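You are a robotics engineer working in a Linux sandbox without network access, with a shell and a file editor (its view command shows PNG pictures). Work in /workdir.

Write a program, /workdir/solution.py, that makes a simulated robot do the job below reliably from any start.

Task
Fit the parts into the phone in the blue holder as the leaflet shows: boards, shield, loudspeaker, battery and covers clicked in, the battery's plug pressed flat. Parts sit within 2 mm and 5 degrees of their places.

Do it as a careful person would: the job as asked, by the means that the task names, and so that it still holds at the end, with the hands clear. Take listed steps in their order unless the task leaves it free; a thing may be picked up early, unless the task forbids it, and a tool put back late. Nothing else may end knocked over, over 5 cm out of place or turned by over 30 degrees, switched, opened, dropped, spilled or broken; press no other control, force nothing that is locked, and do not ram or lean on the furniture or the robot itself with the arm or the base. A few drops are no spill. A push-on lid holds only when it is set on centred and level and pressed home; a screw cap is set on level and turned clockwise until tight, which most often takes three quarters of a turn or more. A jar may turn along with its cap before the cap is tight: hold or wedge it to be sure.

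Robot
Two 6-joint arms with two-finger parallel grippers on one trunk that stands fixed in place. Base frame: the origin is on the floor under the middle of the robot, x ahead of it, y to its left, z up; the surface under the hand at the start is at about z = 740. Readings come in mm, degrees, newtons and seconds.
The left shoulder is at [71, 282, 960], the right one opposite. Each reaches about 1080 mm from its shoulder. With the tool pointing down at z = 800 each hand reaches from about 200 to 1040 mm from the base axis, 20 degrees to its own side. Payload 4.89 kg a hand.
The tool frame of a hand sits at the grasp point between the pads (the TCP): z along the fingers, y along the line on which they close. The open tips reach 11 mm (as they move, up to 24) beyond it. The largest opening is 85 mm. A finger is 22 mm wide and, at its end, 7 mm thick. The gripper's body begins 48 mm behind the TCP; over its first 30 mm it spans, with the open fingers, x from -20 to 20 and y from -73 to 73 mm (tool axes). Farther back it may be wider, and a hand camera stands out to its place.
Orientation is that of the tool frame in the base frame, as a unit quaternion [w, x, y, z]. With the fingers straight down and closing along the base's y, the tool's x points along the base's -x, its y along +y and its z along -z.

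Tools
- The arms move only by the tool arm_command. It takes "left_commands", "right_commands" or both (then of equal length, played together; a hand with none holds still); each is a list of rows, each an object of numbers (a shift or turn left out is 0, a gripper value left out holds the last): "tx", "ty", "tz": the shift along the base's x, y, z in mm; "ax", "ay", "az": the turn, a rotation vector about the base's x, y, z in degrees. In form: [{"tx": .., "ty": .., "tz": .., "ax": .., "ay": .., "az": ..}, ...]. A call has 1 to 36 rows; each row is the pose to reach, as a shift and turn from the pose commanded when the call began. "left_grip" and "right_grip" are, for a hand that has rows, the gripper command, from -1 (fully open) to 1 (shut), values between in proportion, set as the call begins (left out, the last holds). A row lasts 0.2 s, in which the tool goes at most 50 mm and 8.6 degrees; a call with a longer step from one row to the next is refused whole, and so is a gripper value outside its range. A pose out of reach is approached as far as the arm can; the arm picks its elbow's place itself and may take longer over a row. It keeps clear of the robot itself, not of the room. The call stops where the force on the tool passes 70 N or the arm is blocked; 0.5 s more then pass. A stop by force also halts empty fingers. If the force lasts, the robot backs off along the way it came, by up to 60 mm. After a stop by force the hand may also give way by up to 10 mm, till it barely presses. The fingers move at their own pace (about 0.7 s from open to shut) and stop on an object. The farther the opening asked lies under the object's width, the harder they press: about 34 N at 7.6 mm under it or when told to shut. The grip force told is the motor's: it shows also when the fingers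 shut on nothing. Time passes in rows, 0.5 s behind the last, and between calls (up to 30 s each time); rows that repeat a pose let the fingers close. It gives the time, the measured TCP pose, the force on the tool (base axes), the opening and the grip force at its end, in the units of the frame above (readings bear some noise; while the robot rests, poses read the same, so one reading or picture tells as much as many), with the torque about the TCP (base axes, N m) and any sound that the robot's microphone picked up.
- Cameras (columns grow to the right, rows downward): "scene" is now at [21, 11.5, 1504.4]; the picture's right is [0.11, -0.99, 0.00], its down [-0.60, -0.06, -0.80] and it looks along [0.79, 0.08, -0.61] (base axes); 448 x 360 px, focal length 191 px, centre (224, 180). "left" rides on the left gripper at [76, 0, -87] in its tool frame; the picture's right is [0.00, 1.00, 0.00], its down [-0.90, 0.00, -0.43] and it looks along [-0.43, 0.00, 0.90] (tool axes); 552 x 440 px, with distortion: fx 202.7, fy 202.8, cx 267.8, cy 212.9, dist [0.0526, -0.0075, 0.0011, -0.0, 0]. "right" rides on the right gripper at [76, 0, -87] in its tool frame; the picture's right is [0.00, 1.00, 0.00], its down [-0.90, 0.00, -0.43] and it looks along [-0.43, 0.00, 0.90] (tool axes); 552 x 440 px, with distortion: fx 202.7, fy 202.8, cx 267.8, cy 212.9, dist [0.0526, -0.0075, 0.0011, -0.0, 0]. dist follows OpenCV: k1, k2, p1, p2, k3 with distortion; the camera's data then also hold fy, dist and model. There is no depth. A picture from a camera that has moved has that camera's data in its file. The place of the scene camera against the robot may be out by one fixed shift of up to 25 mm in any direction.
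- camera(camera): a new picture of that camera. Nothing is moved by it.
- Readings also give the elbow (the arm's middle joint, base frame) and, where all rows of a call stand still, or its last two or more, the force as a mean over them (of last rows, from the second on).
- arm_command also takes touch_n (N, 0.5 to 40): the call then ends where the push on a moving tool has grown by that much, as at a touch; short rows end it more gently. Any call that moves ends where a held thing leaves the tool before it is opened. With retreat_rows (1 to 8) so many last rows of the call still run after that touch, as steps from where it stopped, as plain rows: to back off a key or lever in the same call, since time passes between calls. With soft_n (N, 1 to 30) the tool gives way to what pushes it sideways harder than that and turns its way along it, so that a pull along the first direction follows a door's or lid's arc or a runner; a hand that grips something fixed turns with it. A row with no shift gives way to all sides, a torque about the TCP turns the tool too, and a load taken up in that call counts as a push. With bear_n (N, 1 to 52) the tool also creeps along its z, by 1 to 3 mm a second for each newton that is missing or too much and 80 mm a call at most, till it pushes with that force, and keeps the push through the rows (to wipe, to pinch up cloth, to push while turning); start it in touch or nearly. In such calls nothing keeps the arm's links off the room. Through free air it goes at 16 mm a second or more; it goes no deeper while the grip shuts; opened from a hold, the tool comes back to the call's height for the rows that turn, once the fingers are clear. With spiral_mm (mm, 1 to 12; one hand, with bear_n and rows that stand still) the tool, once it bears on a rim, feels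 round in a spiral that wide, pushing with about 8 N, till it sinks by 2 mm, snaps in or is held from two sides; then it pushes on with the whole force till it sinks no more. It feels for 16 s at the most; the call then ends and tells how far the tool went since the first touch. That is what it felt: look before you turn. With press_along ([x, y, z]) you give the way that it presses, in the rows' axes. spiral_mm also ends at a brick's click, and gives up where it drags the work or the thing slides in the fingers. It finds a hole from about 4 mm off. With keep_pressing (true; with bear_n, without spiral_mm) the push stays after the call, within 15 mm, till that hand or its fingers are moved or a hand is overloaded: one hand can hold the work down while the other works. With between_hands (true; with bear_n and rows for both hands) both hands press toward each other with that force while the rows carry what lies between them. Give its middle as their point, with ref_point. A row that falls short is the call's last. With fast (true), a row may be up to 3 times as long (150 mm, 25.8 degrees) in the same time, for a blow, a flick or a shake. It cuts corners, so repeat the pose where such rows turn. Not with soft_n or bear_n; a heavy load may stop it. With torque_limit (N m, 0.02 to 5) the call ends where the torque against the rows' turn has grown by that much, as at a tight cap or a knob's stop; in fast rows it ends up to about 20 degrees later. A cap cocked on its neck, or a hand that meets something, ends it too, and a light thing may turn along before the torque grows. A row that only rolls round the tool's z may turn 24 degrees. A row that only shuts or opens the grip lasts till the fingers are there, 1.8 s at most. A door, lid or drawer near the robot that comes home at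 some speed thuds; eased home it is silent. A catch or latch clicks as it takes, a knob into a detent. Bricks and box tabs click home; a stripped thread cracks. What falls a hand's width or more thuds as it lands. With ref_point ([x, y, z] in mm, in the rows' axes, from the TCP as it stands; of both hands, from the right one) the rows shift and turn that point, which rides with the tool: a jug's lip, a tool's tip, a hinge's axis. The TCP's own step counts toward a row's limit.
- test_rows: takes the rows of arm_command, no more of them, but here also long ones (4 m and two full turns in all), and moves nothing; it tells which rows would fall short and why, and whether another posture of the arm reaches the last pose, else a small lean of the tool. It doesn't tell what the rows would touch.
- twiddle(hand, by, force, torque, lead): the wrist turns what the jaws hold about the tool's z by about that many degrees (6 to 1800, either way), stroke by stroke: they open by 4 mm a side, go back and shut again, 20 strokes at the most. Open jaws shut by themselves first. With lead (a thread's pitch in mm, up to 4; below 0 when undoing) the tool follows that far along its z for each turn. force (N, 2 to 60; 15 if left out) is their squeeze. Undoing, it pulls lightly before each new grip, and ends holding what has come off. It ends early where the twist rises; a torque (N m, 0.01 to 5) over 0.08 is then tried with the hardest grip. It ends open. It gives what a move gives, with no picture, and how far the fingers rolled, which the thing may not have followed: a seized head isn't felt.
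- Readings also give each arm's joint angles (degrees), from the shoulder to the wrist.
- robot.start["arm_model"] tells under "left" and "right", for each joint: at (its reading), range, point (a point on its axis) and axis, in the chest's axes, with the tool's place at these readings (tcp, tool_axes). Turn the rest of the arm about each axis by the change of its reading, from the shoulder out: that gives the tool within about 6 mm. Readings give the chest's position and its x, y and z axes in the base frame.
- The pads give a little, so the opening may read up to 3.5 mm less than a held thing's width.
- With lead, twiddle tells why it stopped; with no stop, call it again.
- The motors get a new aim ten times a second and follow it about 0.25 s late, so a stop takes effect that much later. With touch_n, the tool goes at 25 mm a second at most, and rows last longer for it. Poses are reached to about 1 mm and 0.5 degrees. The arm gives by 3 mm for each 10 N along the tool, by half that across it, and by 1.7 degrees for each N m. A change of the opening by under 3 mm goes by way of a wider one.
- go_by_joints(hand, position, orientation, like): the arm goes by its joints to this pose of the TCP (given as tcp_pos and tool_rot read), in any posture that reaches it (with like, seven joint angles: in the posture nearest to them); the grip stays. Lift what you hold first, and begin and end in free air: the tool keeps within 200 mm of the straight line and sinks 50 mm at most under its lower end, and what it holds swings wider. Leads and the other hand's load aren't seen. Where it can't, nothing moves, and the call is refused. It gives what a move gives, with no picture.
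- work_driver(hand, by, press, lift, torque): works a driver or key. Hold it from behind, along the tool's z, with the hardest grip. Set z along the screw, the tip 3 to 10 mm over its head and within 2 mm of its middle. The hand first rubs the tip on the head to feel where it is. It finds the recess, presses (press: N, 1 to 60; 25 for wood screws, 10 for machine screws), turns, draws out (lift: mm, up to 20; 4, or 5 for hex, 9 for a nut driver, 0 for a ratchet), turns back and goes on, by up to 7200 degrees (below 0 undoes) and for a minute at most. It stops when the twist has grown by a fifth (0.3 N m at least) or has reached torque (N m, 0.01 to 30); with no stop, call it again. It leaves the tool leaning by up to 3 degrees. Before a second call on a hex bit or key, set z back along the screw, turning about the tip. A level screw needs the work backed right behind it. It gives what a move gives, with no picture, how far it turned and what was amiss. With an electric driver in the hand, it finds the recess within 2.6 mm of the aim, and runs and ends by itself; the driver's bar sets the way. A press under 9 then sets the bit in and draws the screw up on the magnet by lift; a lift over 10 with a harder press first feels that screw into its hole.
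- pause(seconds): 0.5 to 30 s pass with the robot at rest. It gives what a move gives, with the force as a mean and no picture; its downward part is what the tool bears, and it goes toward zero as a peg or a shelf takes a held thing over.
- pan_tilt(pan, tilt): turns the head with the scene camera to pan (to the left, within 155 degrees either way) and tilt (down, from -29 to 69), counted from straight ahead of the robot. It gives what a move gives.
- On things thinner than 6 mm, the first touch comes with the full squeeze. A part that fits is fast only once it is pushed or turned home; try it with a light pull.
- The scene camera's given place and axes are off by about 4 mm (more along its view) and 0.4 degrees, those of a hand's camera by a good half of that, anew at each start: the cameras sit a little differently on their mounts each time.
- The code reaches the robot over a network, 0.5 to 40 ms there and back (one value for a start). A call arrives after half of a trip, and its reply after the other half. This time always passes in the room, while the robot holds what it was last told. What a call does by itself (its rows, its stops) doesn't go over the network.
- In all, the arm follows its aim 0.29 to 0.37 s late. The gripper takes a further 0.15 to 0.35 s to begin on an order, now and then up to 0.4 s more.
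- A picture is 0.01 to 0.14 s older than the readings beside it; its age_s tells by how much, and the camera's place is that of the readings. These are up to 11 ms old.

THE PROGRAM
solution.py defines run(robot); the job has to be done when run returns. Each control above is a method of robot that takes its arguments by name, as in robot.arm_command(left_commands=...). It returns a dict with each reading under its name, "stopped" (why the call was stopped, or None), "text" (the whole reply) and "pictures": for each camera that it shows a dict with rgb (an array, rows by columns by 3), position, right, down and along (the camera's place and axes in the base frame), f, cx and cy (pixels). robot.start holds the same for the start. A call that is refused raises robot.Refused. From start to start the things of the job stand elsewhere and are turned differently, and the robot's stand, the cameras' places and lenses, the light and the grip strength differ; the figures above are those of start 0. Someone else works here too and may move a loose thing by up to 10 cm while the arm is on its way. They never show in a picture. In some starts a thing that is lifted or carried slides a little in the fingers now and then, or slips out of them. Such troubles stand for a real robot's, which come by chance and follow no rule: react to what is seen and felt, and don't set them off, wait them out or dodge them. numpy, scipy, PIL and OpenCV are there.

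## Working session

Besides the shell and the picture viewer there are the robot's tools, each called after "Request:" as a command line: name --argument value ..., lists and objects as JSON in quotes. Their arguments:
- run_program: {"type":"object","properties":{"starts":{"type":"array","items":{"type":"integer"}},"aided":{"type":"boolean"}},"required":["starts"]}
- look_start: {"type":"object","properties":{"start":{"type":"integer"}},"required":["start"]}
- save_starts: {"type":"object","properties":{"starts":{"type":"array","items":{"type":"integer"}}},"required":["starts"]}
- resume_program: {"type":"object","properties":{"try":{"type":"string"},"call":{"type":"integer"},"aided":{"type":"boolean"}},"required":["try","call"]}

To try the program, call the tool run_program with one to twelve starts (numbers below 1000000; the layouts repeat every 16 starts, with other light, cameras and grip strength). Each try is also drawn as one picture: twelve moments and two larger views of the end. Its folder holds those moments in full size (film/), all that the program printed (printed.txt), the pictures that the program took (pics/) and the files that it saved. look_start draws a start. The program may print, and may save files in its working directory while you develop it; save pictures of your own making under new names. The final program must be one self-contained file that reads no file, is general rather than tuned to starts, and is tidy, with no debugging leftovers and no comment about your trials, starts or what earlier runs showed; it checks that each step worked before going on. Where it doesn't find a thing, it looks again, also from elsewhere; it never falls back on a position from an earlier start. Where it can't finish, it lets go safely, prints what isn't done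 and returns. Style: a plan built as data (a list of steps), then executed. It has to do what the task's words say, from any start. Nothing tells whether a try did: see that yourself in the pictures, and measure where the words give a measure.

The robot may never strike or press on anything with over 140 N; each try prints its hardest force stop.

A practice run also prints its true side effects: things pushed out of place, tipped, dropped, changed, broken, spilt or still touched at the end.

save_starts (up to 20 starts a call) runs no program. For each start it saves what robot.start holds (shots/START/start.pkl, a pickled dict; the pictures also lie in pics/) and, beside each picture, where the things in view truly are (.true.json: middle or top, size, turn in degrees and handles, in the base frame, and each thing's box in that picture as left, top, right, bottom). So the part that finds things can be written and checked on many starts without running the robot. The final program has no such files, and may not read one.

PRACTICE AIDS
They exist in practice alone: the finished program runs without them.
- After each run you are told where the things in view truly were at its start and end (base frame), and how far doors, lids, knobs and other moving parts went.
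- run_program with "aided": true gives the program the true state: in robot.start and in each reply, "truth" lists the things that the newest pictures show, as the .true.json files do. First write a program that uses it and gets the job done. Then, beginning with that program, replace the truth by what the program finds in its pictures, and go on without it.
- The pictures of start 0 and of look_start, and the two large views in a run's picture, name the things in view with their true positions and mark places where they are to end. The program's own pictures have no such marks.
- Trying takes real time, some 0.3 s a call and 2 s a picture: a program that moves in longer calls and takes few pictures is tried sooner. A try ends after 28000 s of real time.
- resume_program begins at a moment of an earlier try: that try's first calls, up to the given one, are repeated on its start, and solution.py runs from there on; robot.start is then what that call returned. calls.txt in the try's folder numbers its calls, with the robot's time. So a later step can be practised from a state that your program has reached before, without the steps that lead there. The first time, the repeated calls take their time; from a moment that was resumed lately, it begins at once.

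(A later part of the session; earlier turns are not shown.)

```bash
cd /workdir && cat src/[a-g]_*.py > solution.py && python3 -c "import solution; print('ok')" && awk 'length>120' solution.py | wc -l && wc solution.py && cp solution.py old/clean_041.py && grep -n -i -E "debug|truth|open\(|imwrite|pickle|start [0-9]|run [0-9]" solution.py | head
```

```text
ok
0
 1415  8714 69718 solution.py
```

```bash
cd /workdir && sed -n 1,420p solution.py
```

```text
"""Fit the parts into the phone in the blue holder, in the leaflet's order.

Lengths are in mm, angles in degrees, forces in N. Poses are 4 x 4 matrices.
"""
from collections import namedtuple
from dataclasses import dataclass, replace
from functools import lru_cache
from itertools import product

import cv2
import numpy as np
from numpy.linalg import inv, norm
from scipy.spatial.transform import Rotation
from scipy.special import ndtr


# ---------------------------------------------------------------- geometry

def frame(position=(0, 0, 0), axes=np.eye(3)):
    pose = np.eye(4)
    pose[:3, :3], pose[:3, 3] = axes, position
    return pose


def shift(x=0.0, y=0.0, z=0.0):
    return frame((x, y, z))


def turn(x=0.0, y=0.0, z=0.0):
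    return frame(axes=Rotation.from_rotvec((x, y, z), degrees=True).as_matrix())


def from_six(six):
    return shift(*six[:3]) @ turn(*six[3:])


def to_six(pose):
    return np.r_[pose[:3, 3], Rotation.from_matrix(pose[:3, :3]).as_rotvec(degrees=True)]


def gap(start, end):
    """The shift and the turn, in the base's axes, that lead from one pose to another."""
    return np.r_[end[:3, 3] - start[:3, 3], to_six(end @ inv(start))[3:]]


def moved(pose, six):
    """The pose after a shift and a turn about its own origin, both in the base's axes."""
    return frame(pose[:3, 3] + six[:3], turn(*six[3:])[:3, :3] @ pose[:3, :3])


def up(pose, height):
    return shift(z=height) @ pose


def carry(pose, points):
    return np.asarray(points, float) @ pose[:3, :3].T + pose[:3, 3]


def yaw_of(pose):
    return np.degrees(np.arctan2(pose[1, 0], pose[0, 0]))


def tilt_of(pose):
    return np.degrees(np.arccos(np.clip(pose[2, 2], -1, 1)))


def wrap(angle, period=360):
    return (angle + period / 2) % period - period / 2


# ---------------------------------------------------------------- the things

# A rounded box between two heights. It is a flat patch where they are equal,
# and a pocket where its face lies under its base.
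Block = namedtuple("Block", "x y length width radius base face material", defaults=[None])


def disc(x, y, diameter, base, face, material=None):
    return Block(x, y, diameter, diameter, diameter / 2, base, face, material)


@dataclass(frozen=True, eq=False)
class Part:
    """A part of the phone, with its shape in its own axes."""
    name: str
    blocks: tuple           # the first one is the body
    place: tuple            # where its origin belongs, in the phone's axes
    period: int = 360       # the turn after which it looks the same; 0 if it is round
    clicks: bool = True
    spurs: tuple = ()       # what stands up from it while it is loose

    @property
    def body(self):
        return self.blocks[0]

    @property
    def top(self):
        return max(block.face for block in self.blocks)

    @property
    def underside(self):
        xs, ys = (np.linspace(1 - size / 2, size / 2 - 1, int(size / 2)) for size in self.body[2:4])
        return np.array(list(product(xs, ys, [self.body.base])))

    def extent(self, side):
        """Its size towards the side at some turn, and along that side."""
        return self.body[3:1:-1] if side % 180 == 90 else self.body[2:4]


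COLOURS = {"black": (27, 27, 28), "glass": (24, 27, 37), "graphite": (50, 51, 55),
           "steel": (72, 71, 72), "white": (100, 100, 106), "gold": (92, 72, 38),
           "yellow": (92, 72, 22), "copper": (91, 69, 62), "red": (87, 30, 30),
           "green": (29, 54, 31), "blue": (40, 50, 84), "navy": (25, 37, 64), "brass": (76, 60, 34)}
GREY = 64               # the phone's frame, on the same scale

BENCH_HEIGHT = 740.0
BENCH, BOARD, POST = -10.0, -5.0, 2.0               # heights in the phone's axes
FLOOR, DECK, RIM = 3.0, 5.5, 8.5
PLAY = 0.35             # between a part and the walls of its pocket
AJAR = 1.4              # how high a part rests on its catches before it clicks in
PERCH = 3.0             # how high one side rests where it has missed the pocket

FRONT_CAMERA = Part("front camera", (
    Block(0, 0, 8.5, 8.5, 0.6, 0, 3.0, "brass"),
    disc(0, 0, 6.6, 3.0, 3.7, "black"), disc(0, 0, 3.4, 3.9, 3.9, "glass")),
    (-74.75, 24, FLOOR), 90, clicks=False)
EARPIECE = Part("earpiece", (
    Block(0, 0, 7, 15, 1, 0, 3.2, "black"), Block(0, 0, 4.5, 11, 0.5, 3.5, 3.5, "steel")),
    (-75.5, 3, FLOOR), 180, clicks=False)
WIDE_CAMERA = Part("wide camera", (
    Block(0, 0, 11, 11, 0.6, 0, 3.9, "navy"),
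    disc(0, 0, 8.6, 3.9, 4.7, "black"), disc(0, 0, 4.5, 4.9, 4.9, "glass")),
    (-51, -26, FLOOR), 90, clicks=False)
MAIN_CAMERA = Part("main camera", (
    Block(0, 0, 14, 14, 0.6, 0, 4.2, "steel"),
    disc(0, 0, 11, 4.2, 5.0, "black"), disc(0, 0, 5.9, 5.2, 5.2, "glass")),
    (-70, -26, FLOOR), 90, clicks=False)
MAIN_BOARD = Part("main board", (
    Block(0, 0, 32, 47, 0.5, 0, 1.8, "green"), Block(-4, 2, 17.4, 22.4, 0, 1.8, 3.0, "black"),
    Block(11, 0.5, 4.6, 10, 0, 2.1, 2.1, "gold"), Block(-9.9, -18.1, 7, 6, 0, 1.8, 2.8, "white"),
    Block(8.1, -18.1, 6, 4, 0, 1.8, 2.6, "steel")),
    (-53, 7.5, FLOOR))
SHIELD = Part("copper shield can", (
    Block(0, 0, 19.8, 25, 0.5, -1.2, 0.55, "copper"),),
    (-57, 9.5, FLOOR + 3), 180)
MOTOR = Part("vibration motor", (
    disc(0, 0, 10, 0, 3.4, "steel"), disc(0, 0, 6.7, 3.4, 3.4, "red")),
    (66, 26.5, FLOOR), 0, clicks=False)
CHARGING_BOARD = Part("charging board", (
    Block(0, 0, 22, 26, 0.5, 0, 1.8, "blue"), Block(7.2, 0, 7.3, 9, 0.5, 1.8, 3.9, "white")),
    (66, 5, FLOOR))
LOUDSPEAKER = Part("loudspeaker box", (
    Block(0, 0, 22, 22, 1.5, 0, 4.7, "black"), Block(-3.5, 0, 11, 15, 0.5, 5, 5, "white"),
    Block(8.6, 0, 2.4, 16, 0.5, 5, 5, "red")),
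    (66, -22, FLOOR))
ANTENNA_COVER = Part("white antenna cover", (
    Block(0, 0, 24, 43, 2, -2, 0.5, "white"), Block(8, 0, 3, 32, 0.5, 0.6, 0.6, "gold")),
    (65.8, 12, DECK + 2))
BATTERY = Part("yellow-edged phone battery", (
    Block(0, 0, 84, 58, 1, 0, 4.1, "white"), Block(-39, 0, 6, 58, 0, 0, 4.3, "yellow")),
    (9, 0, FLOOR), spurs=(Block(-47, 8, 11, 8, 0, 0, 14),))
MAIN_COVER = Part("main board cover", (
    Block(0, 0, 44.4, 51, 1.5, -2, 0.5, "black"), Block(7.1, 0, 24, 30, 0, 0.65, 0.65, "graphite"),
    disc(-15, -16, 6, 0.7, 0.7, "gold")),
    (-56.9, 8, DECK + 2))

POCKETED = (FRONT_CAMERA, EARPIECE, WIDE_CAMERA, MAIN_CAMERA, MAIN_BOARD, MOTOR,
            CHARGING_BOARD, LOUDSPEAKER, BATTERY)
PARTS = POCKETED + (SHIELD, ANTENNA_COVER, MAIN_COVER)

SCREWS = [(x, y) for x in (-90, 90) for y in (-44, 44)]
HOLDER = ((Block(0, 0, 196, 104, 6, BENCH, 3.9),)
          + tuple(disc(x, y, 9, 4, 5.8) for x, y in SCREWS)
          + tuple(disc(x, y, 4, 6.5, 6.5) for x, y in SCREWS))
BAY_MARKS = (Block(9, 12, 84, 8, 0, 2.9, 2.9), Block(9, -14, 84, 12, 0, 2.9, 2.9),
             Block(26, -1, 15, 7, 0, 2.9, 2.9))
BRASS_DOTS = tuple(disc(x, y, 3.4, 5.65, 5.65) for x, y in
                   ((-32, 33), (48, 33), (76, 23), (48, -33), (-41, -33), (-60, -34)))


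def post(part):
    """The top of the post on which a part waits on its board."""
    return Block(0, 0, 0.7 * part.body.length, 0.7 * part.body.width, 0, 0, 0)


def pocket(part):
    body = part.body
    radius = 0 if part.period else body.radius + PLAY
    return Block(*part.place[:2], body.length + 2 * PLAY, body.width + 2 * PLAY, radius, DECK, FLOOR)


@lru_cache(maxsize=None)
def stances(part):
    """How a part can lie: the right way up or, if it is a small one, on its back or on its edge."""
    body, thickness = part.body, (part.body.face + part.top) / 2
    back = replace(part, blocks=(body._replace(face=part.top),))
    edge = replace(part, blocks=(body._replace(length=thickness, radius=0.5, face=body.length),), period=180)
    return (part,) if part.clicks else (part, back, edge)


def seats(part):
    """How a small part can lie at its place: in its pocket, or with one side still up on the rim."""
    yield np.eye(4)
    for side in range(0, 360, 90 if part.period else 45):
        span = part.extent(side)[0]
        for out in np.arange(1.3, min(5, 0.45 * span)):
            slant = np.degrees(np.arctan2(PERCH, span + PLAY - out))
            yield turn(z=side) @ shift(out - span / 2) @ turn(y=-slant) @ shift(span / 2) @ turn(z=-side)


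POCKETS = tuple(pocket(part) for part in POCKETED)
EMPTY_PHONE = HOLDER + BAY_MARKS + BRASS_DOTS + POCKETS
SHELL = (Block(0, 0, 197.5, 105.5, 6, BENCH, 3.9), *HOLDER[1:],        # the holder, with a margin
         Block(0, 0, 164, 76, 8, 0, RIM), Block(0, 0, 160, 72, 6, RIM, DECK), *POCKETS)

PAD = 11.0              # half the width of a finger
WIDEST = 85.0
MOUNT = shift(75.7, 0, -86.8) @ turn(y=-25.5) @ turn(z=90)      # the hand camera on the tool


def tip_length(opening):
    """How far the fingertips reach beyond the TCP."""
    return np.interp(opening, (0, 12.7, 26.3, 42.8, 54, 64.3, 75, 85.2),
                     (24.1, 24.3, 23.7, 22.0, 20.2, 18.0, 14.9, 10.9))


# ---------------------------------------------------------------- fitting outlines to pictures

CELL = 10               # pictures are compared in square cells of this many pixels
GRAIN = 6.0             # the variance of a pixel that no model explains
FLAT = (0, 1, 5)        # the freedoms of a thing that lies at a known height


@lru_cache(maxsize=None)
def pixel_rays(rows, columns, lens, distortion):
    """The ray through each pixel, in the camera's axes."""
    fx, fy, cx, cy = lens
    pixels = np.stack(np.meshgrid(np.arange(columns), np.arange(rows)), -1).astype(float)
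    plain = cv2.undistortPointsIter(
        pixels.reshape(-1, 1, 2), np.array([[fx, 0, cx], [0, fy, cy], [0, 0, 1]]),
        np.array(distortion), None, None, (3, 30, 1e-6)).reshape(rows, columns, 2)
    return np.dstack([plain, np.ones((rows, columns))]).astype(np.float32)


def cells_of(image):
    """Cuts an image into two staggered grids of cells: cells x pixels x channels."""
    windows = np.lib.stride_tricks.sliding_window_view(image, (CELL, CELL), (0, 1))
    return np.concatenate([windows[first::CELL, first::CELL].reshape(-1, image.shape[2], CELL ** 2)
                           for first in (0, CELL // 2)]).transpose(0, 2, 1)


class View:
    """A hand camera's picture, with the pose of the tool that took it."""

    def __init__(self, picture, tool, opening, mount, blur, cast=1.0):
        self.rgb = np.asarray(picture["rgb"], np.float32)
        self.lens = (picture["f"], picture.get("fy", picture["f"]), picture["cx"], picture["cy"])
        self.distortion = tuple(picture.get("dist", np.zeros(5)))
        self.tool, self.mount, self.blur, self.cast = tool, mount, blur, cast
        self.clear = self.past_gripper(opening)
        self.scales = {}

    @property
    def camera(self):
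        return self.tool @ self.mount

    def pixels(self, points):
        """Where points, given in the camera's axes, show in the picture."""
        depth = np.maximum(points[..., 2], 1e-3)
        x, y = points[..., 0] / depth, points[..., 1] / depth
        (fx, fy, cx, cy), (k1, k2, p1, p2, k3) = self.lens, self.distortion
        x, y = np.clip(x, -20, 20), np.clip(y, -20, 20)
        r = np.minimum(x * x + y * y, 4)
        bulge = 1 + r * (k1 + r * (k2 + r * k3))
        return np.stack([fx * (x * bulge + 2 * p1 * x * y + p2 * (r + 2 * x * x)) + cx,
                         fy * (y * bulge + p1 * (r + 2 * y * y) + 2 * p2 * x * y) + cy], -1)

    def past_gripper(self, opening):
        """Marks the pixels that the gripper does not hide."""
        y, z = opening / 2, tip_length(opening)
        finger = ((y - 0.3, z + 0.5), (y + 8, z + 0.5), (y - 0.3, z - 40), (y + 20, z - 40))
        links = ((y - 1, z - 38), (y + 26, z - 36), (0.3 * y + 8, -58), (85, -58),
                 (0.5 * y + 48, z - 40 - 0.3 * (WIDEST - opening)))
        palm = ((0, -47), (60, -47), (0, -80), (60, -80))
        clear = np.ones(self.rgb.shape[:2], np.uint8)
        for half, section in ((PAD + 0.5, finger), (14, links), (20, palm)):
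            for side in (-1, 1):
                corners = [(a, side * b, c) for a in (-half, half) for b, c in section]
                shown = self.pixels(carry(inv(self.mount), corners)).round().astype(np.int32)
                cv2.fillConvexPoly(clear, cv2.convexHull(shown), 0)
        return clear

    def cells(self, scale):
        """Colours, rays and clear pixels of the cells of the picture shrunk by a factor."""
        if scale not in self.scales:
            def shrunk(image):
                return cv2.resize(image, None, fx=1 / scale, fy=1 / scale, interpolation=cv2.INTER_AREA)
            rgb = self.rgb if scale == 1 else cv2.GaussianBlur(self.rgb, (0, 0), 0.8 * scale)
            clear = cells_of(shrunk(self.clear.astype(np.float32))[..., None] > 0.99)
            keep = clear.mean((1, 2)) > 0.3
            rays = cells_of(shrunk(pixel_rays(*self.clear.shape, self.lens, self.distortion)))[keep]
            self.scales[scale] = (cells_of(shrunk(rgb))[keep], rays, rays.mean(1),
                                  clear[keep].astype(np.float32))
        return self.scales[scale]

    def sample(self, points):
        """The colours at a grid of points of the room, and which of them are in sight."""
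        where = self.pixels(carry(inv(self.camera), points)).astype(np.float32)
        return (cv2.remap(self.rgb, where, None, cv2.INTER_LINEAR),
                cv2.remap(self.clear, where, None, cv2.INTER_NEAREST) > 0)


@lru_cache(maxsize=None)
def outline(block):
    """The corners of a block's plan, anticlockwise."""
    per_corner = 1 if block.radius < 0.1 else 2 if block.radius < 1.6 else 4
    angles = (np.arange(4 * per_corner) + 0.5) * np.pi / 2 / per_corner
    ways = np.c_[np.cos(angles), np.sin(angles)]
    core = np.array([block.length, block.width]) / 2 - block.radius
    return (block.x, block.y) + np.sign(ways) * core + ways * block.radius / np.cos(np.pi / 4 / per_corner)


def regions(blocks, eye):
    """The convex regions that blocks make for an eye, each as its edges in space."""
    def edges(corners):
        return np.stack([corners, np.roll(corners, -1, 0)], 1)

    found = []
    for block in blocks:
        face, base = (np.insert(outline(block), 2, z, 1) for z in (block.face, block.base))
        if block.face < block.base:
            found += [edges(base), np.r_[edges(base), edges(face)]]
            continue
        found.append(edges(face))
        if block.face > block.base:
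            raised = eye + (base - eye) * (eye[2] - block.face) / (eye[2] - block.base)
            hull = cv2.convexHull(np.r_[face, raised][:, :2].astype(np.float32), returnPoints=False)
            found.append(edges(np.r_[face, base][hull[:, 0]]))
    return found


def compare(view, blocks, seen_at, motions, scale=1):
    """Compares blocks, at a pose in the camera's axes, with a picture.

    Every region takes its best colour anew in each cell, so light and shade do not matter,
    and cells that the blocks do not explain count for little. Returns the normal equations
    for the motions (each a function from a small amount to a pose) with the picture's blur
    as the last unknown, and how well the outlines match.
    """
    colours, rays, middles, clear = view.cells(scale)
    blur = view.blur if scale == 1 else np.hypot(view.blur / scale, 0.85)
    shapes = regions(blocks, inv(seen_at)[:3, 3])
    edges = np.vstack(shapes)

    def lines_at(pose):
        ends = carry(pose, edges)
        normal = np.cross(ends[:, 1], ends[:, 0])
        return normal / (norm(normal[:, :2], axis=1, keepdims=True) + 1e-12) * view.lens[0] / scale / blur

    lines = lines_at(seen_at)
    rates = np.zeros(lines.shape + (len(motions) + 1,), np.float32)
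    for i, motion in enumerate(motions):
        rates[..., i] = (lines_at(motion(0.01)) - lines) / 0.01
    rates[..., -1] = -lines / blur
    lines, unknowns = lines.astype(np.float32), rates.shape[2]

    crossings, count, first = [], np.zeros(len(colours), int), 0
    for shape in shapes:
        own = lines[first:first + len(shape)]
        crossed = np.nonzero(np.abs((middles @ own.T).min(1)) < 0.55 * CELL / blur + 1)[0]
        depth = rays[crossed] @ own.T
        crossings.append((crossed, count[crossed], depth.min(2), depth.argmin(2) + first))
        count[crossed] += 1
        first += len(shape)
    cell, slot, depth, edge = (np.concatenate(column) for column in zip(*crossings))
    if not len(cell):
        return np.zeros((unknowns, unknowns)), np.zeros(unknowns), 0.0

    used, row = np.unique(cell, return_inverse=True)
    slots, mask = count.max() + 1, clear[used]
    cover = np.zeros((len(used), CELL ** 2, slots), np.float32)
    cover[row, :, slot] = ndtr(depth) - 0.5
    cover[..., -1] = 1
    cover *= mask
    seen, area = colours[used] * mask, mask.sum((1, 2))
    across = cover.transpose(0, 2, 1)
    solver = inv(across @ cover + np.diag([0.15] * (slots - 1) + [1e-6]).astype(np.float32)) @ across
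    paint = solver @ seen
    miss = seen - cover @ paint
    left = (miss ** 2).sum((1, 2)) / area / 3 + GRAIN
    whole = (((seen - seen.sum(1, keepdims=True) / area[:, None, None]) * mask) ** 2).sum((1, 2)) / area / 3 + GRAIN

    slope = np.zeros((len(used), CELL ** 2, unknowns, slots), np.float32)
    slope[row, :, :, slot] = (np.einsum("cpi,cpin->cpn", rays[cell], rates[edge])
                              * np.exp(-depth ** 2 / 2)[..., None] * clear[cell] / np.sqrt(2 * np.pi))
    change = (slope.reshape(len(used), -1, slots) @ paint).reshape(len(used), CELL ** 2, -1)
    change -= cover @ (solver @ change)
    weight = left[:, None, None] ** -0.5
    change = (change * weight).reshape(-1, unknowns, 3).transpose(0, 2, 1).reshape(-1, unknowns).astype(float)
    return change.T @ change, change.T @ (miss * weight).ravel(), float(np.log(whole / left).mean())


def fit(views, blocks, pose, free=FLAT, scales=(2, 1)):
    """Moves a pose along its free axes till the blocks match the pictures; also tells how well."""
    axes = np.eye(6)[list(free)]
    for scale in scales:
        for _ in range(12):
            terms = []
            for view in views:
                seen_at = inv(view.camera) @ pose
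                terms.append(compare(view, blocks, seen_at,
                                     [lambda by, a=a: seen_at @ from_six(a * by) for a in axes], scale))
            normal, pull, match = (sum(column) for column in zip(*terms))
            step = 1.3 * np.linalg.solve(normal[:-1, :-1] + np.eye(len(axes)), pull[:-1])
            pose = pose @ from_six(step @ axes)
            if norm(step) < 0.02 * scale:
                break
    return pose, match / len(views)
```

```bash
cd /workdir && sed -n 420,900p solution.py
```

```text
def fit_mount(views, blocks, pose, free, scales):
    """Fits a thing's pose, and with it the camera's mount and blur, which it sets in the views."""
    axes, mount, blur = np.eye(6)[list(free)], views[0].mount, views[0].blur
    stiffness = np.r_[np.zeros(len(axes)), 30, 30, 30, 1500, 1500, 1500, 0]
    for scale in scales:
        for _ in range(8):
            terms = []
            for view in views:
                seen_at = inv(view.camera) @ pose
                motions = [lambda by, a=a: seen_at @ from_six(a * by) for a in axes]
                motions += [lambda by, a=a: from_six(-a * by) @ seen_at for a in np.eye(6)]
                terms.append(compare(view, blocks, seen_at, motions, scale))
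            normal, pull, match = (sum(column) for column in zip(*terms))
            off = np.r_[np.zeros(len(axes)), to_six(inv(MOUNT) @ mount), 0]
            held = stiffness / scale ** 3
            step = 1.2 * np.linalg.solve(normal + np.diag(held + 1), pull - held * off)
            pose = pose @ from_six(step[:len(axes)] @ axes)
            mount = mount @ from_six(step[len(axes):-1])
            if scale == 1:
                blur = float(np.clip(blur + 0.7 * step[-1], 0.5, 2.5))
            for view in views:
                view.mount, view.blur = mount, blur
            if norm(step[:-1]) < 0.04 * scale:
                break
    return pose, match / len(views)


# ---------------------------------------------------------------- searching pictures

def grid(half, pitch):
    """Points in a plane, evenly round its origin."""
    xs, ys = (pitch * np.arange(-n, n + 1) for n in np.ceil(np.multiply(half, (1, 1)) / pitch))
    return np.dstack(np.meshgrid(xs, ys, 0))


def plan_view(views, plane, points):
    """The views blended on a plane, nearer and squarer ones counting for more; black where none sees it."""
    points = carry(plane, points)
    total, weights = 0, 1e-9
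    for view in views:
        colours, seen = view.sample(points)
        to_camera = (view.camera[:3, 3] - points) / 100
        weight = (seen * np.maximum(to_camera @ plane[:3, 2], 0) ** 3 / (to_camera ** 2).sum(2) ** 4.5)[..., None]
        total, weights = total + weight * colours / view.cast, weights + weight
    return (total / weights).astype(np.float32)


def edge_field(image):
    """The way that edges run, as vectors of twice the angle, and their strength."""
    down, along = np.gradient(np.atleast_3d(image), axis=(0, 1))
    return (np.dstack([(along ** 2 - down ** 2).mean(2), (2 * along * down).mean(2)]),
            (along ** 2 + down ** 2).mean(2, keepdims=True))


def tints(image):
    """Brightness, up to that of white, and two hues that do not change with the light."""
    mixed = np.log((image + 2) / COLOURS["white"][0]) @ np.array([[0.18, 1, 0], [0.18, -1, -1], [0.18, 0, 1]])
    return np.minimum(mixed, (0, np.inf, np.inf)).astype(np.float32)


def outside(block, points):
    """How far points lie outside a block's plan."""
    past = np.abs(points[..., :2] - block[:2]) - np.divide(block[2:4], 2) + block.radius
    return norm(np.maximum(past, 0), axis=-1) + np.minimum(past.max(-1), 0) - block.radius


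@lru_cache(maxsize=None)
def template(blocks, yaw, pitch, blur):
    """How blocks look from above: their tints, how much each pixel counts, and their edges."""
    points = carry(turn(z=-yaw), grid(np.hypot(*blocks[0][2:4]) / 2 + blur, pitch))
    image, edges, length = np.array(COLOURS[blocks[0].material]), 0, 0
    for block in blocks:
        cover = ndtr(-outside(block, points) / blur)
        image = image + cover[..., None] * (COLOURS[block.material] - image)
        if block.material != "glass":
            field, strength = edge_field(cover)
            edges, length = edges + field, length + strength.sum()
    weight = ndtr(-1.5 * outside(blocks[0], points) / blur - (1 if blocks[1:] else 2.2))
    return tints(image), (weight / weight.sum()).astype(np.float32), (edges / length).astype(np.float32)


def likeness(image, blocks, yaws, pitch, blur):
    """For each yaw and pixel, how much the image there looks like the blocks: 1 at most."""
    def summed(values, weights):
        return cv2.matchTemplate(values, weights, cv2.TM_CCORR)

    seen = tints(image)
    field, strength = edge_field(np.log(image + 10))
    field, squares, light = field / (strength + 0.04 ** 2), (seen ** 2).sum(2), seen[..., 0].copy()
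    scores = []
    for yaw in yaws:
        tint, weight, edges = template(blocks, yaw, pitch, blur)
        weighted = tint * weight[..., None]
        power, brightness = (tint * weighted).sum(), weighted[..., 0].sum()
        miss = (summed(squares, weight) - 2 * summed(seen, weighted) + power
                - 0.7 * (summed(light, weight) - brightness) ** 2)
        leeway = 1 + 30 * (power - brightness ** 2)
        scores.append(summed(field, edges) - 3 * np.sqrt(np.maximum(miss, 0) / leeway + 0.03 ** 2))
    return np.array(scores)


def spot(views, part, planes, half, count, blur):
    """The likeliest poses of a part that lies on one of some parallel planes, the best first."""
    pitch = float(np.clip(part.body.length / 16, 0.7 * blur, 2))
    points = grid(np.add(half, np.hypot(*part.body[2:4]) / 2 + 2), pitch)
    yaws = np.arange(0, part.period or 1, 7.5 if part.body.width > 30 else 15)
    scores = np.array([likeness(plan_view(views, plane @ shift(z=(part.body.face + part.top) / 2), points),
                                part.blocks, yaws, pitch, float(np.hypot(blur, 0.5 * pitch))) for plane in planes])
    border = (len(points) - scores.shape[2]) // 2
    points, best, found = points[border:-border, border:-border], scores.max((0, 1)), []
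    for _ in range(count):
        row, column = np.unravel_index(best.argmax(), best.shape)
        level, yaw = np.unravel_index(scores[..., row, column].argmax(), scores.shape[:2])
        found.append((best[row, column], planes[level] @ shift(*points[row, column]) @ turn(z=yaws[yaw])))
        best[norm(points - points[row, column], axis=2) < max(8, part.body.length / 2)] = -np.inf
    return found


def refine(views, part, start, stiffness=0.0):
    """Slides a part in its own plane till it matches: its likeness, less some for the way, and its pose."""
    pose = fit(views, part.blocks, start, FLAT if part.period else (0, 1), (1,))[0]
    return spot(views, part, [pose], 0, 1, 0.8)[0][0] - stiffness * norm(gap(start, pose)[:2]) ** 2, pose


def locate(views, part, point, heights):
    """Finds a part that lies near a point, level or aslant: its likeness and its pose."""
    def spotted(slant):
        return spot(views, part, [shift(point[0], point[1], z) @ slant for z in heights], 14, 1, 0.8)[0]

    def best_fit(starts, free):
        fits = [fit(views, part.blocks, start, free + (5,) * bool(part.period), (1,)) for start in starts]
        return max(((match, spot(views, part, [pose], 0, 1, 0.8)[0][0], pose) for pose, match in fits),
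                   key=lambda found: found[0] + found[1])

    level = best_fit([spotted(np.eye(4))[1]], (0, 1, 2))
    aslant = best_fit([level[2]], (0, 1, 2, 3, 4))
    if aslant[0] > 1.04 * level[0] or level[1] < 0.1:
        slants = sorted((spotted(turn(*np.multiply(way, angle))) for angle in (15, 35)
                         for way in ((1, 0), (0, 1), (-1, 0), (0, -1))), key=lambda found: -found[0])
        aslant = best_fit([aslant[2], slants[0][1], slants[1][1]], (0, 1, 2, 3, 4))
    return (aslant if aslant[0] > 1.13 * level[0] or aslant[1] > level[1] + 0.08 else level)[1:]


def changes(before, after, plane, points):
    """How much each point of a plane looks unlike it did before, whatever the light."""
    old, new = (plan_view(views, plane, points) for views in (before, after))
    seen = cv2.erode(np.uint8((old * new).any(2)), np.ones((15, 15), np.uint8))
    old, new = np.log(old + 20), np.log(new + 20)
    new -= cv2.GaussianBlur(np.clip(new - old, -0.2, 0.2), (0, 0), 12)
    return seen * np.maximum(new - cv2.dilate(old, None), cv2.erode(old, None) - new).clip(0).sum(2)


def patches(views, plane, half, belongs):
    """The rectangles round the larger patches of some colour on a plane: pose, length and width."""
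    points = grid(half, 2)
    mask = belongs(*plan_view(views, plane, points).transpose(2, 0, 1)).astype(np.uint8)
    mask = cv2.morphologyEx(mask, cv2.MORPH_OPEN, np.ones((3, 3), np.uint8))
    for contour in cv2.findContours(mask, cv2.RETR_EXTERNAL, cv2.CHAIN_APPROX_SIMPLE)[0]:
        corners = points[contour[:, 0, 1], contour[:, 0, 0], :2].astype(np.float32)
        middle, sides, angle = cv2.minAreaRect(corners)
        if min(sides) > 60:
            yield plane @ shift(*middle) @ turn(z=angle + 90 * (sides[0] < sides[1])), max(sides), min(sides)


# ---------------------------------------------------------------- the hands

ARM_SPAN = 803.0        # shoulder to wrist, with the elbow still a little bent
STEEPEST = 42           # the lean at which the hand camera still clears the bench
CLEAR_HEIGHT = BENCH_HEIGHT + 33        # fingertips at this height pass over the work
ROW_KEYS = ("tx", "ty", "tz", "ax", "ay", "az")


class Trouble(Exception):
    """A step did not work out."""


def pointing(lean=0.0):
    """The tool's turn with the fingers down, closing along y and leaning out along x."""
    return turn(y=180 - lean)


@lru_cache(maxsize=None)
def finger_points(opening, stroke=0):
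    """Points on the ends and backs of the fingers while they open by a stroke, in the tool's axes."""
    across = np.linspace(-PAD - 0.3, PAD + 0.3, 13)
    section = [(y, 0) for y in np.linspace(0, 7.5 + stroke / 2, 7)] + [(9.5 + stroke / 2, 7), (12 + stroke / 2, 14)]
    return np.array([(x, side * (opening / 2 + y), tip_length(opening) - back)
                     for x, side, (y, back) in product(across, (-1, 1), section)])


class Hand:
    """One arm with its gripper and its camera."""

    def __init__(self, robot, side):
        self.robot, self.side, self.reply = robot, side, robot.start
        self.outward = 1 if side == "left" else -1
        self.root = np.add(robot.start["chest position"], robot.start["arm_model"][side]["point"][0])
        self.aim = self.pose
        self.mount, self.blur, self.cast = MOUNT, 1.0, 1.0
        self.camera_offsets, self.sounds = [], ""

    def reading(self, name):
        return np.array(self.reply[f"{self.side}_{name}"], float)

    @property
    def pose(self):
        w, x, y, z = self.reading("tool_rot")
        return frame(self.reading("tcp_pos"), Rotation.from_quat((x, y, z, w)).as_matrix())

    @property
    def opening(self):
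        return float(self.reading("grip_width"))

    @property
    def holding(self):
        return self.opening > 2 and self.reading("gripper_force") > 1.5

    def stretch(self, pose):
        """The distance from shoulder to wrist that a pose of the tool asks for."""
        wrist = pose[:3, 3] - 242 * pose[:3, 2] - self.root
        swing = np.arctan2(wrist[1], wrist[0]) + self.outward * np.arcsin(min(1, 134 / norm(wrist[:2])))
        hinge = np.array([-np.sin(swing), np.cos(swing), 0])
        link = np.cross(pose[:3, 2], hinge)
        wrist -= 100 * link / norm(link)
        return norm(wrist - hinge * (wrist @ hinge))

    def reaches(self, pose):
        """Whether the tool can get to a pose from above, with its camera not on the far side."""
        return (pose[0, 0] < 0.2 and abs(pose[1, 2]) < 0.4 and -0.4 < -pose[2, 0] < np.sin(np.radians(STEEPEST + 1))
                and max(self.stretch(pose), self.stretch(up(pose, 25))) < ARM_SPAN)

    def over(self, site, opening, least_lean=0):
        """The pose that has the near corners of the fingertips at a site, leaning as reach demands."""
        for lean in range(least_lean, STEEPEST + 1, 2):
            pose = site @ pointing(lean) @ shift(-PAD, 0, -tip_length(opening))
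            if self.reaches(pose):
                return pose
        return None

    def towards(self, site, opening, least_lean=0, spin=0):
        """A pose to look from: over a site, or as near to it as the arm gets with a slight lean."""
        for back in range(0, 500, 4):
            pose = (site @ shift(-back) @ pointing(least_lean + min(back, 48) / 2) @ turn(z=spin)
                    @ shift(0, 0, -tip_length(opening)))
            if self.stretch(pose) < ARM_SPAN:
                return pose
        raise Trouble("a place to look from is out of reach")

    def play(self, poses, opening=None, **options):
        """Runs through poses, one a row. Tells whether a touch that was asked for ended them."""
        if opening is not None:
            options[f"{self.side}_grip"] = float(np.clip(1 - 2 * opening / WIDEST, -1, 1))
        for first in range(0, len(poses), 36):
            batch = poses[first:first + 36]
            rows = [dict(zip(ROW_KEYS, map(float, gap(self.aim, pose)))) for pose in batch]
            self.reply = self.robot.arm_command(**{f"{self.side}_commands": rows}, **options)
            self.sounds += self.reply.get("heard") or ""
            stopped = self.reply["stopped"] or ""
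            if "as was asked" in stopped:
                way = gap(self.aim, batch[-1])
                done = gap(self.aim, self.pose)[:3] @ way[:3] / (way[:3] @ way[:3] + 1e-9)
                self.aim = moved(self.aim, way * done)
                return True
            if stopped or "out of reach" in self.reply["text"]:
                self.aim = self.pose
                raise Trouble(stopped.split(";")[0] or "a pose was out of reach")
            self.aim = batch[-1]
        return False

    def move(self, *stops, step=35.0, rest=0, **options):
        """Goes through poses in straight lines, then rests for some rows."""
        poses = []
        for start, end in zip((self.aim,) + stops, stops):
            way = gap(start, end)
            if moved(start, way / 2)[0, 0] > 0.5:       # the wrist cannot turn round by the far side
                way[3:] *= 1 - 360 / norm(way[3:])
            rows = int(max(1, np.ceil(norm(way[:3]) / step), np.ceil(norm(way[3:]) / 8)))
            poses += [moved(start, way * (i + 1) / rows) for i in range(rows)]
        return self.play(poses + [stops[-1]] * rest, **options)

    def trim(self, share):
        """Rows count from the commanded pose, which creeps; this draws its estimate to the measured one."""
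        self.aim = moved(self.aim, gap(self.aim, self.pose) * share)

    def travel(self, pose, opening, rest=3):
        """Takes the empty hand to a pose, over the top of the work."""
        def raised(tool):
            return up(tool, max(0, CLEAR_HEIGHT - carry(tool, finger_points(0))[:, 2].min()))

        if norm(gap(self.aim, raised(self.aim))) > 1:
            self.move(raised(self.aim), step=10)
        self.move(raised(pose), pose, opening=opening, rest=rest)
        self.trim(0.15)

    def touch(self, pose, force=2.0):
        """Goes slowly towards a pose. Tells whether it met something on the way."""
        return self.move(pose, step=0.7, touch_n=force)

    def ease_off(self, contact):
        """Ends a push so slowly that it does not jolt the work, then lifts the fingers."""
        self.move(up(contact, 2), step=0.5)
        self.move(up(contact, 12), step=3)

    def set_opening(self, opening, rest=4):
        self.play([self.aim] * rest, opening)

    def settle(self, target, tolerance, hop=(1.5, 1.5, 2)):
        """Brings the fingertips to a pose, within tolerances along the pads, across them and in height.

        The joints stick at small steps, so the hand hops there.
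        """
        tip, axes = (0, 0, tip_length(self.opening)), turn(z=yaw_of(target))[:3, :3]
        for tries in range(15):
            miss = (carry(target, tip) - carry(self.pose, tip)) @ axes
            if np.all(np.abs(miss) <= np.add(tolerance, 0.02 * tries)) or norm(self.reading("wrist_force")) > 4:
                return
            self.trim(0.2)
            self.play([shift(*hop) @ target, target, target])

    def hover(self, target, opening, tolerance):
        """Takes the empty hand to just over a pose."""
        self.travel(up(target, 14), opening)
        self.move(up(target, 6), step=4, rest=1)
        self.settle(up(target, 6), tolerance)

    def park(self):
        rise = float(np.clip(BENCH_HEIGHT + 180 - self.aim[2, 3], 0, 140))
        self.move(shift(-0.1 * rise, 0, 0.3 * rise) @ self.aim, shift(-0.6 * rise, 0, rise) @ self.aim,
                  shift(540, 440 * self.outward, BENCH_HEIGHT + 250) @ pointing(), step=45)

    def look(self):
        """Takes a picture. The tool's pose is the mean of its reading and of the camera's."""
        picture = self.robot.camera(camera=self.side)["pictures"][self.side]
        axes = Rotation.from_matrix(np.c_[picture["right"], picture["down"], picture["along"]])
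        apart = gap(self.pose, frame(picture["position"], axes.as_matrix()) @ inv(MOUNT))
        self.camera_offsets.append(apart[:3].copy())
        apart[:3] -= np.median(self.camera_offsets, 0)
        return View(picture, moved(self.pose, apart / 2), self.opening, self.mount, self.blur, self.cast)

    def look_from(self, pose, opening=WIDEST):
        self.travel(pose, opening)
        return self.look()


# ---------------------------------------------------------------- choosing grips and ways

class Relief:
    """The heights of things on the bench, one for each square millimetre."""
    ORIGIN = (300, -700)

    def __init__(self, things):
        self.heights = np.full((1400, 900), BENCH_HEIGHT, np.float32)
        for pose, blocks in things:
            for block in blocks:
                corners = self.cells(carry(pose, np.insert(outline(block), 2, block.face, 1)))
                cv2.fillConvexPoly(self.heights, corners, float(pose[2, 3] + block.face))

    def cells(self, points):
        return np.clip(np.round(points[..., :2] - self.ORIGIN), 0, (899, 1399)).astype(np.int32)

    def under(self, points, values=None):
        cells = self.cells(points)
        return (self.heights if values is None else values)[cells[..., 1], cells[..., 0]]

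    def rise(self, points):
        """How far points have to rise to be clear of everything."""
        return float((self.under(points) - points[..., 2]).max())

    def way(self, start, end, corners, part):
        """Of the ways round some corners, the one with the least under it: its corner and height."""
        def highest(heights, deep, wide):
            return cv2.dilate(heights, np.ones((int(wide), int(deep)), np.uint8))

        def cost(points):
            return self.under(points, clutter).mean() * norm(points[-1] - points[0])

        deep, wide = part.body.width + 4, part.body.length + 24
        steps_beside, steps_ahead = (np.float32(np.abs(slope) > 1) for slope in np.gradient(self.heights))
        clutter = highest(steps_beside, deep, wide) + 0.3 * highest(steps_ahead, deep, wide) + 0.05
        legs = min((np.linspace([start, corner], [corner, end], 100, axis=1) for corner in corners),
                   key=lambda pair: cost(pair[0]) + cost(pair[1]))
        return legs[1, 0], float(self.under(legs, highest(self.heights, deep + 40, wide + 20)).max())


Grip = namedtuple("Grip", "cost tool side span depth")      # the tool's pose is in the part's axes
Grasp = namedtuple("Grasp", "cost hand tool grip grounded goal")    # the goal is where it takes the part
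Push = namedtuple("Push", "cost hand tool end grounded")
ROOM = 6                # how much wider than a part the fingers are as they come down


@lru_cache(maxsize=None)
def grips(part):
    """The ways to hold a part by two opposite sides."""
    body, found = part.body, []
    depth = min(body.face - body.base + 1, 3.9)
    for side in range(0, 360, 90 if part.period else 30):
        span, width = part.extent(side)
        for lean, aside in product(range(-40, 61, 2), (0, -0.16, 0.16, -0.32, 0.32) if width > 20 else (0,)):
            near = 1 if lean >= 0 else -1
            corner = aside * width - near * min(PAD, 0.6 / max(np.tan(np.radians(abs(lean))), 1e-6))
            tool = (turn(z=side) @ shift(0, corner, body.face - depth) @ turn(z=90)
                    @ pointing(lean) @ shift(-near * PAD, 0, -tip_length(span)))
            found.append(Grip(max(lean / 20, -lean / 8) + 5 * abs(aside), tool, side, span, depth))
    return found


@lru_cache(maxsize=None)
def pushers():
    """The ways to push along -x with the shut fingertips, their leading edge at the origin; with costs."""
    found = []
    for heading, lean in product(range(0, 360, 90), range(0, STEEPEST + 1, 6)):
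        tool = turn(z=heading) @ pointing(lean)
        points = carry(tool, finger_points(0))
        low = points[points[:, 2] < points[:, 2].min() + 1.3]
        overhang = 40 / lean if heading == 180 and lean else 0
        found.append((lean / 40 + overhang, shift(-low[:, 0].min(), -low[:, 1].mean(), -low[:, 2].min()) @ tool))
    return found


@dataclass
class Planner:
    """Chooses how to get at one part, wherever it lies."""
    part: Part
    hands: list             # the handier one first
    relief: Relief
    home: np.ndarray
    spare: np.ndarray       # open ground on which the part can be turned and gripped anew
    tried: list             # the tool's poses in earlier attempts

    def staleness(self, tool):
        return 3 * sum(norm((other - tool) * (40, 40, 40, 1)) < 9 for other in self.tried)

    def grasp(self, pose):
        """The best way to take the part home, or else to the spare place."""
        choices = []
        for grip in grips(self.part):
            tool = pose @ grip.tool
            rise = self.relief.rise(carry(tool, finger_points(grip.span + 2, ROOM - 2)))
            bite = grip.depth - max(0, rise)
            if bite < 0.9:
                continue
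            rides_up = rise > 0.5 and abs(grip.tool[2, 0]) < 0.15
            cost = (grip.cost + max(0, rise - 1.1) + 10 * max(0, 1.7 - bite) + 2 * rides_up
                    + 10 * abs(tool[2, 1]) + 1 + tool[0, 0] + self.staleness(tool))
            for rank, hand in enumerate(self.hands):
                grasp = Grasp(cost + rank, hand, up(tool, max(0, rise)), grip, rise > -0.5, self.home)
                crosswise = abs(wrap(grip.side, self.part.period or 30)) / 45
                choices += [grasp._replace(cost=grasp.cost + crosswise),
                            grasp._replace(cost=grasp.cost + 4, goal=self.spare)]
        for grasp in sorted(choices, key=lambda choice: choice.cost):
            if grasp.hand.reaches(grasp.tool):
                homeward = grasp.goal is self.home
                yaws = range(0, 360, homeward and self.part.period or 15)
                for yaw in sorted(yaws, key=lambda yaw: abs(wrap(yaw + homeward * grasp.grip.side))):
                    if grasp.hand.reaches(grasp.goal @ turn(z=yaw) @ grasp.grip.tool):
                        return grasp._replace(goal=grasp.goal @ turn(z=yaw))
        return None

    def push(self, pose, goal, beyond=0.7):
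        """The best way to push a side of the part in, a little beyond where it would be at a goal."""
        body, choices = self.part.body, []
        depth = min(body.face - body.base + 0.5, 3)
        for side, share in product(range(0, 360, 90), (0, -0.35, 0.35)):
            span, width = self.part.extent(side)
            wall, aside = goal @ turn(z=side) @ shift(span / 2), share * max(width, 13)
            edge = carry(inv(wall) @ pose @ turn(z=side),
                         [(span / 2, y, body.face) for y in (aside, -width / 2, width / 2)])
            if edge[0, 0] < -0.4:
                continue
            sweep = np.outer(np.arange(0, edge[:, 0].max() + 4.5, 1.5), wall[:3, 0])
            for cost, pusher in pushers():
                end = wall @ shift(-beyond, edge[0, 1], edge[0, 2] - depth) @ pusher
                if not any(hand.reaches(end) for hand in self.hands):
                    continue
                rise = self.relief.rise(carry(end, finger_points(0)) + sweep[:, None])
                bite, end = depth - max(0, rise), up(end, max(0, rise))
                start = shift(*sweep[-1]) @ end
                need = min(edge[0, 0], 4) - 8 * pose[:3, 2] @ wall[:3, 0]
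                cost = (cost + abs(share)) / 2 + 3 * max(0, 1.4 - bite) + 4 - need + self.staleness(start)
                choices += [Push(cost + rank, hand, start, end, rise > -0.5) for rank, hand in enumerate(self.hands)
```

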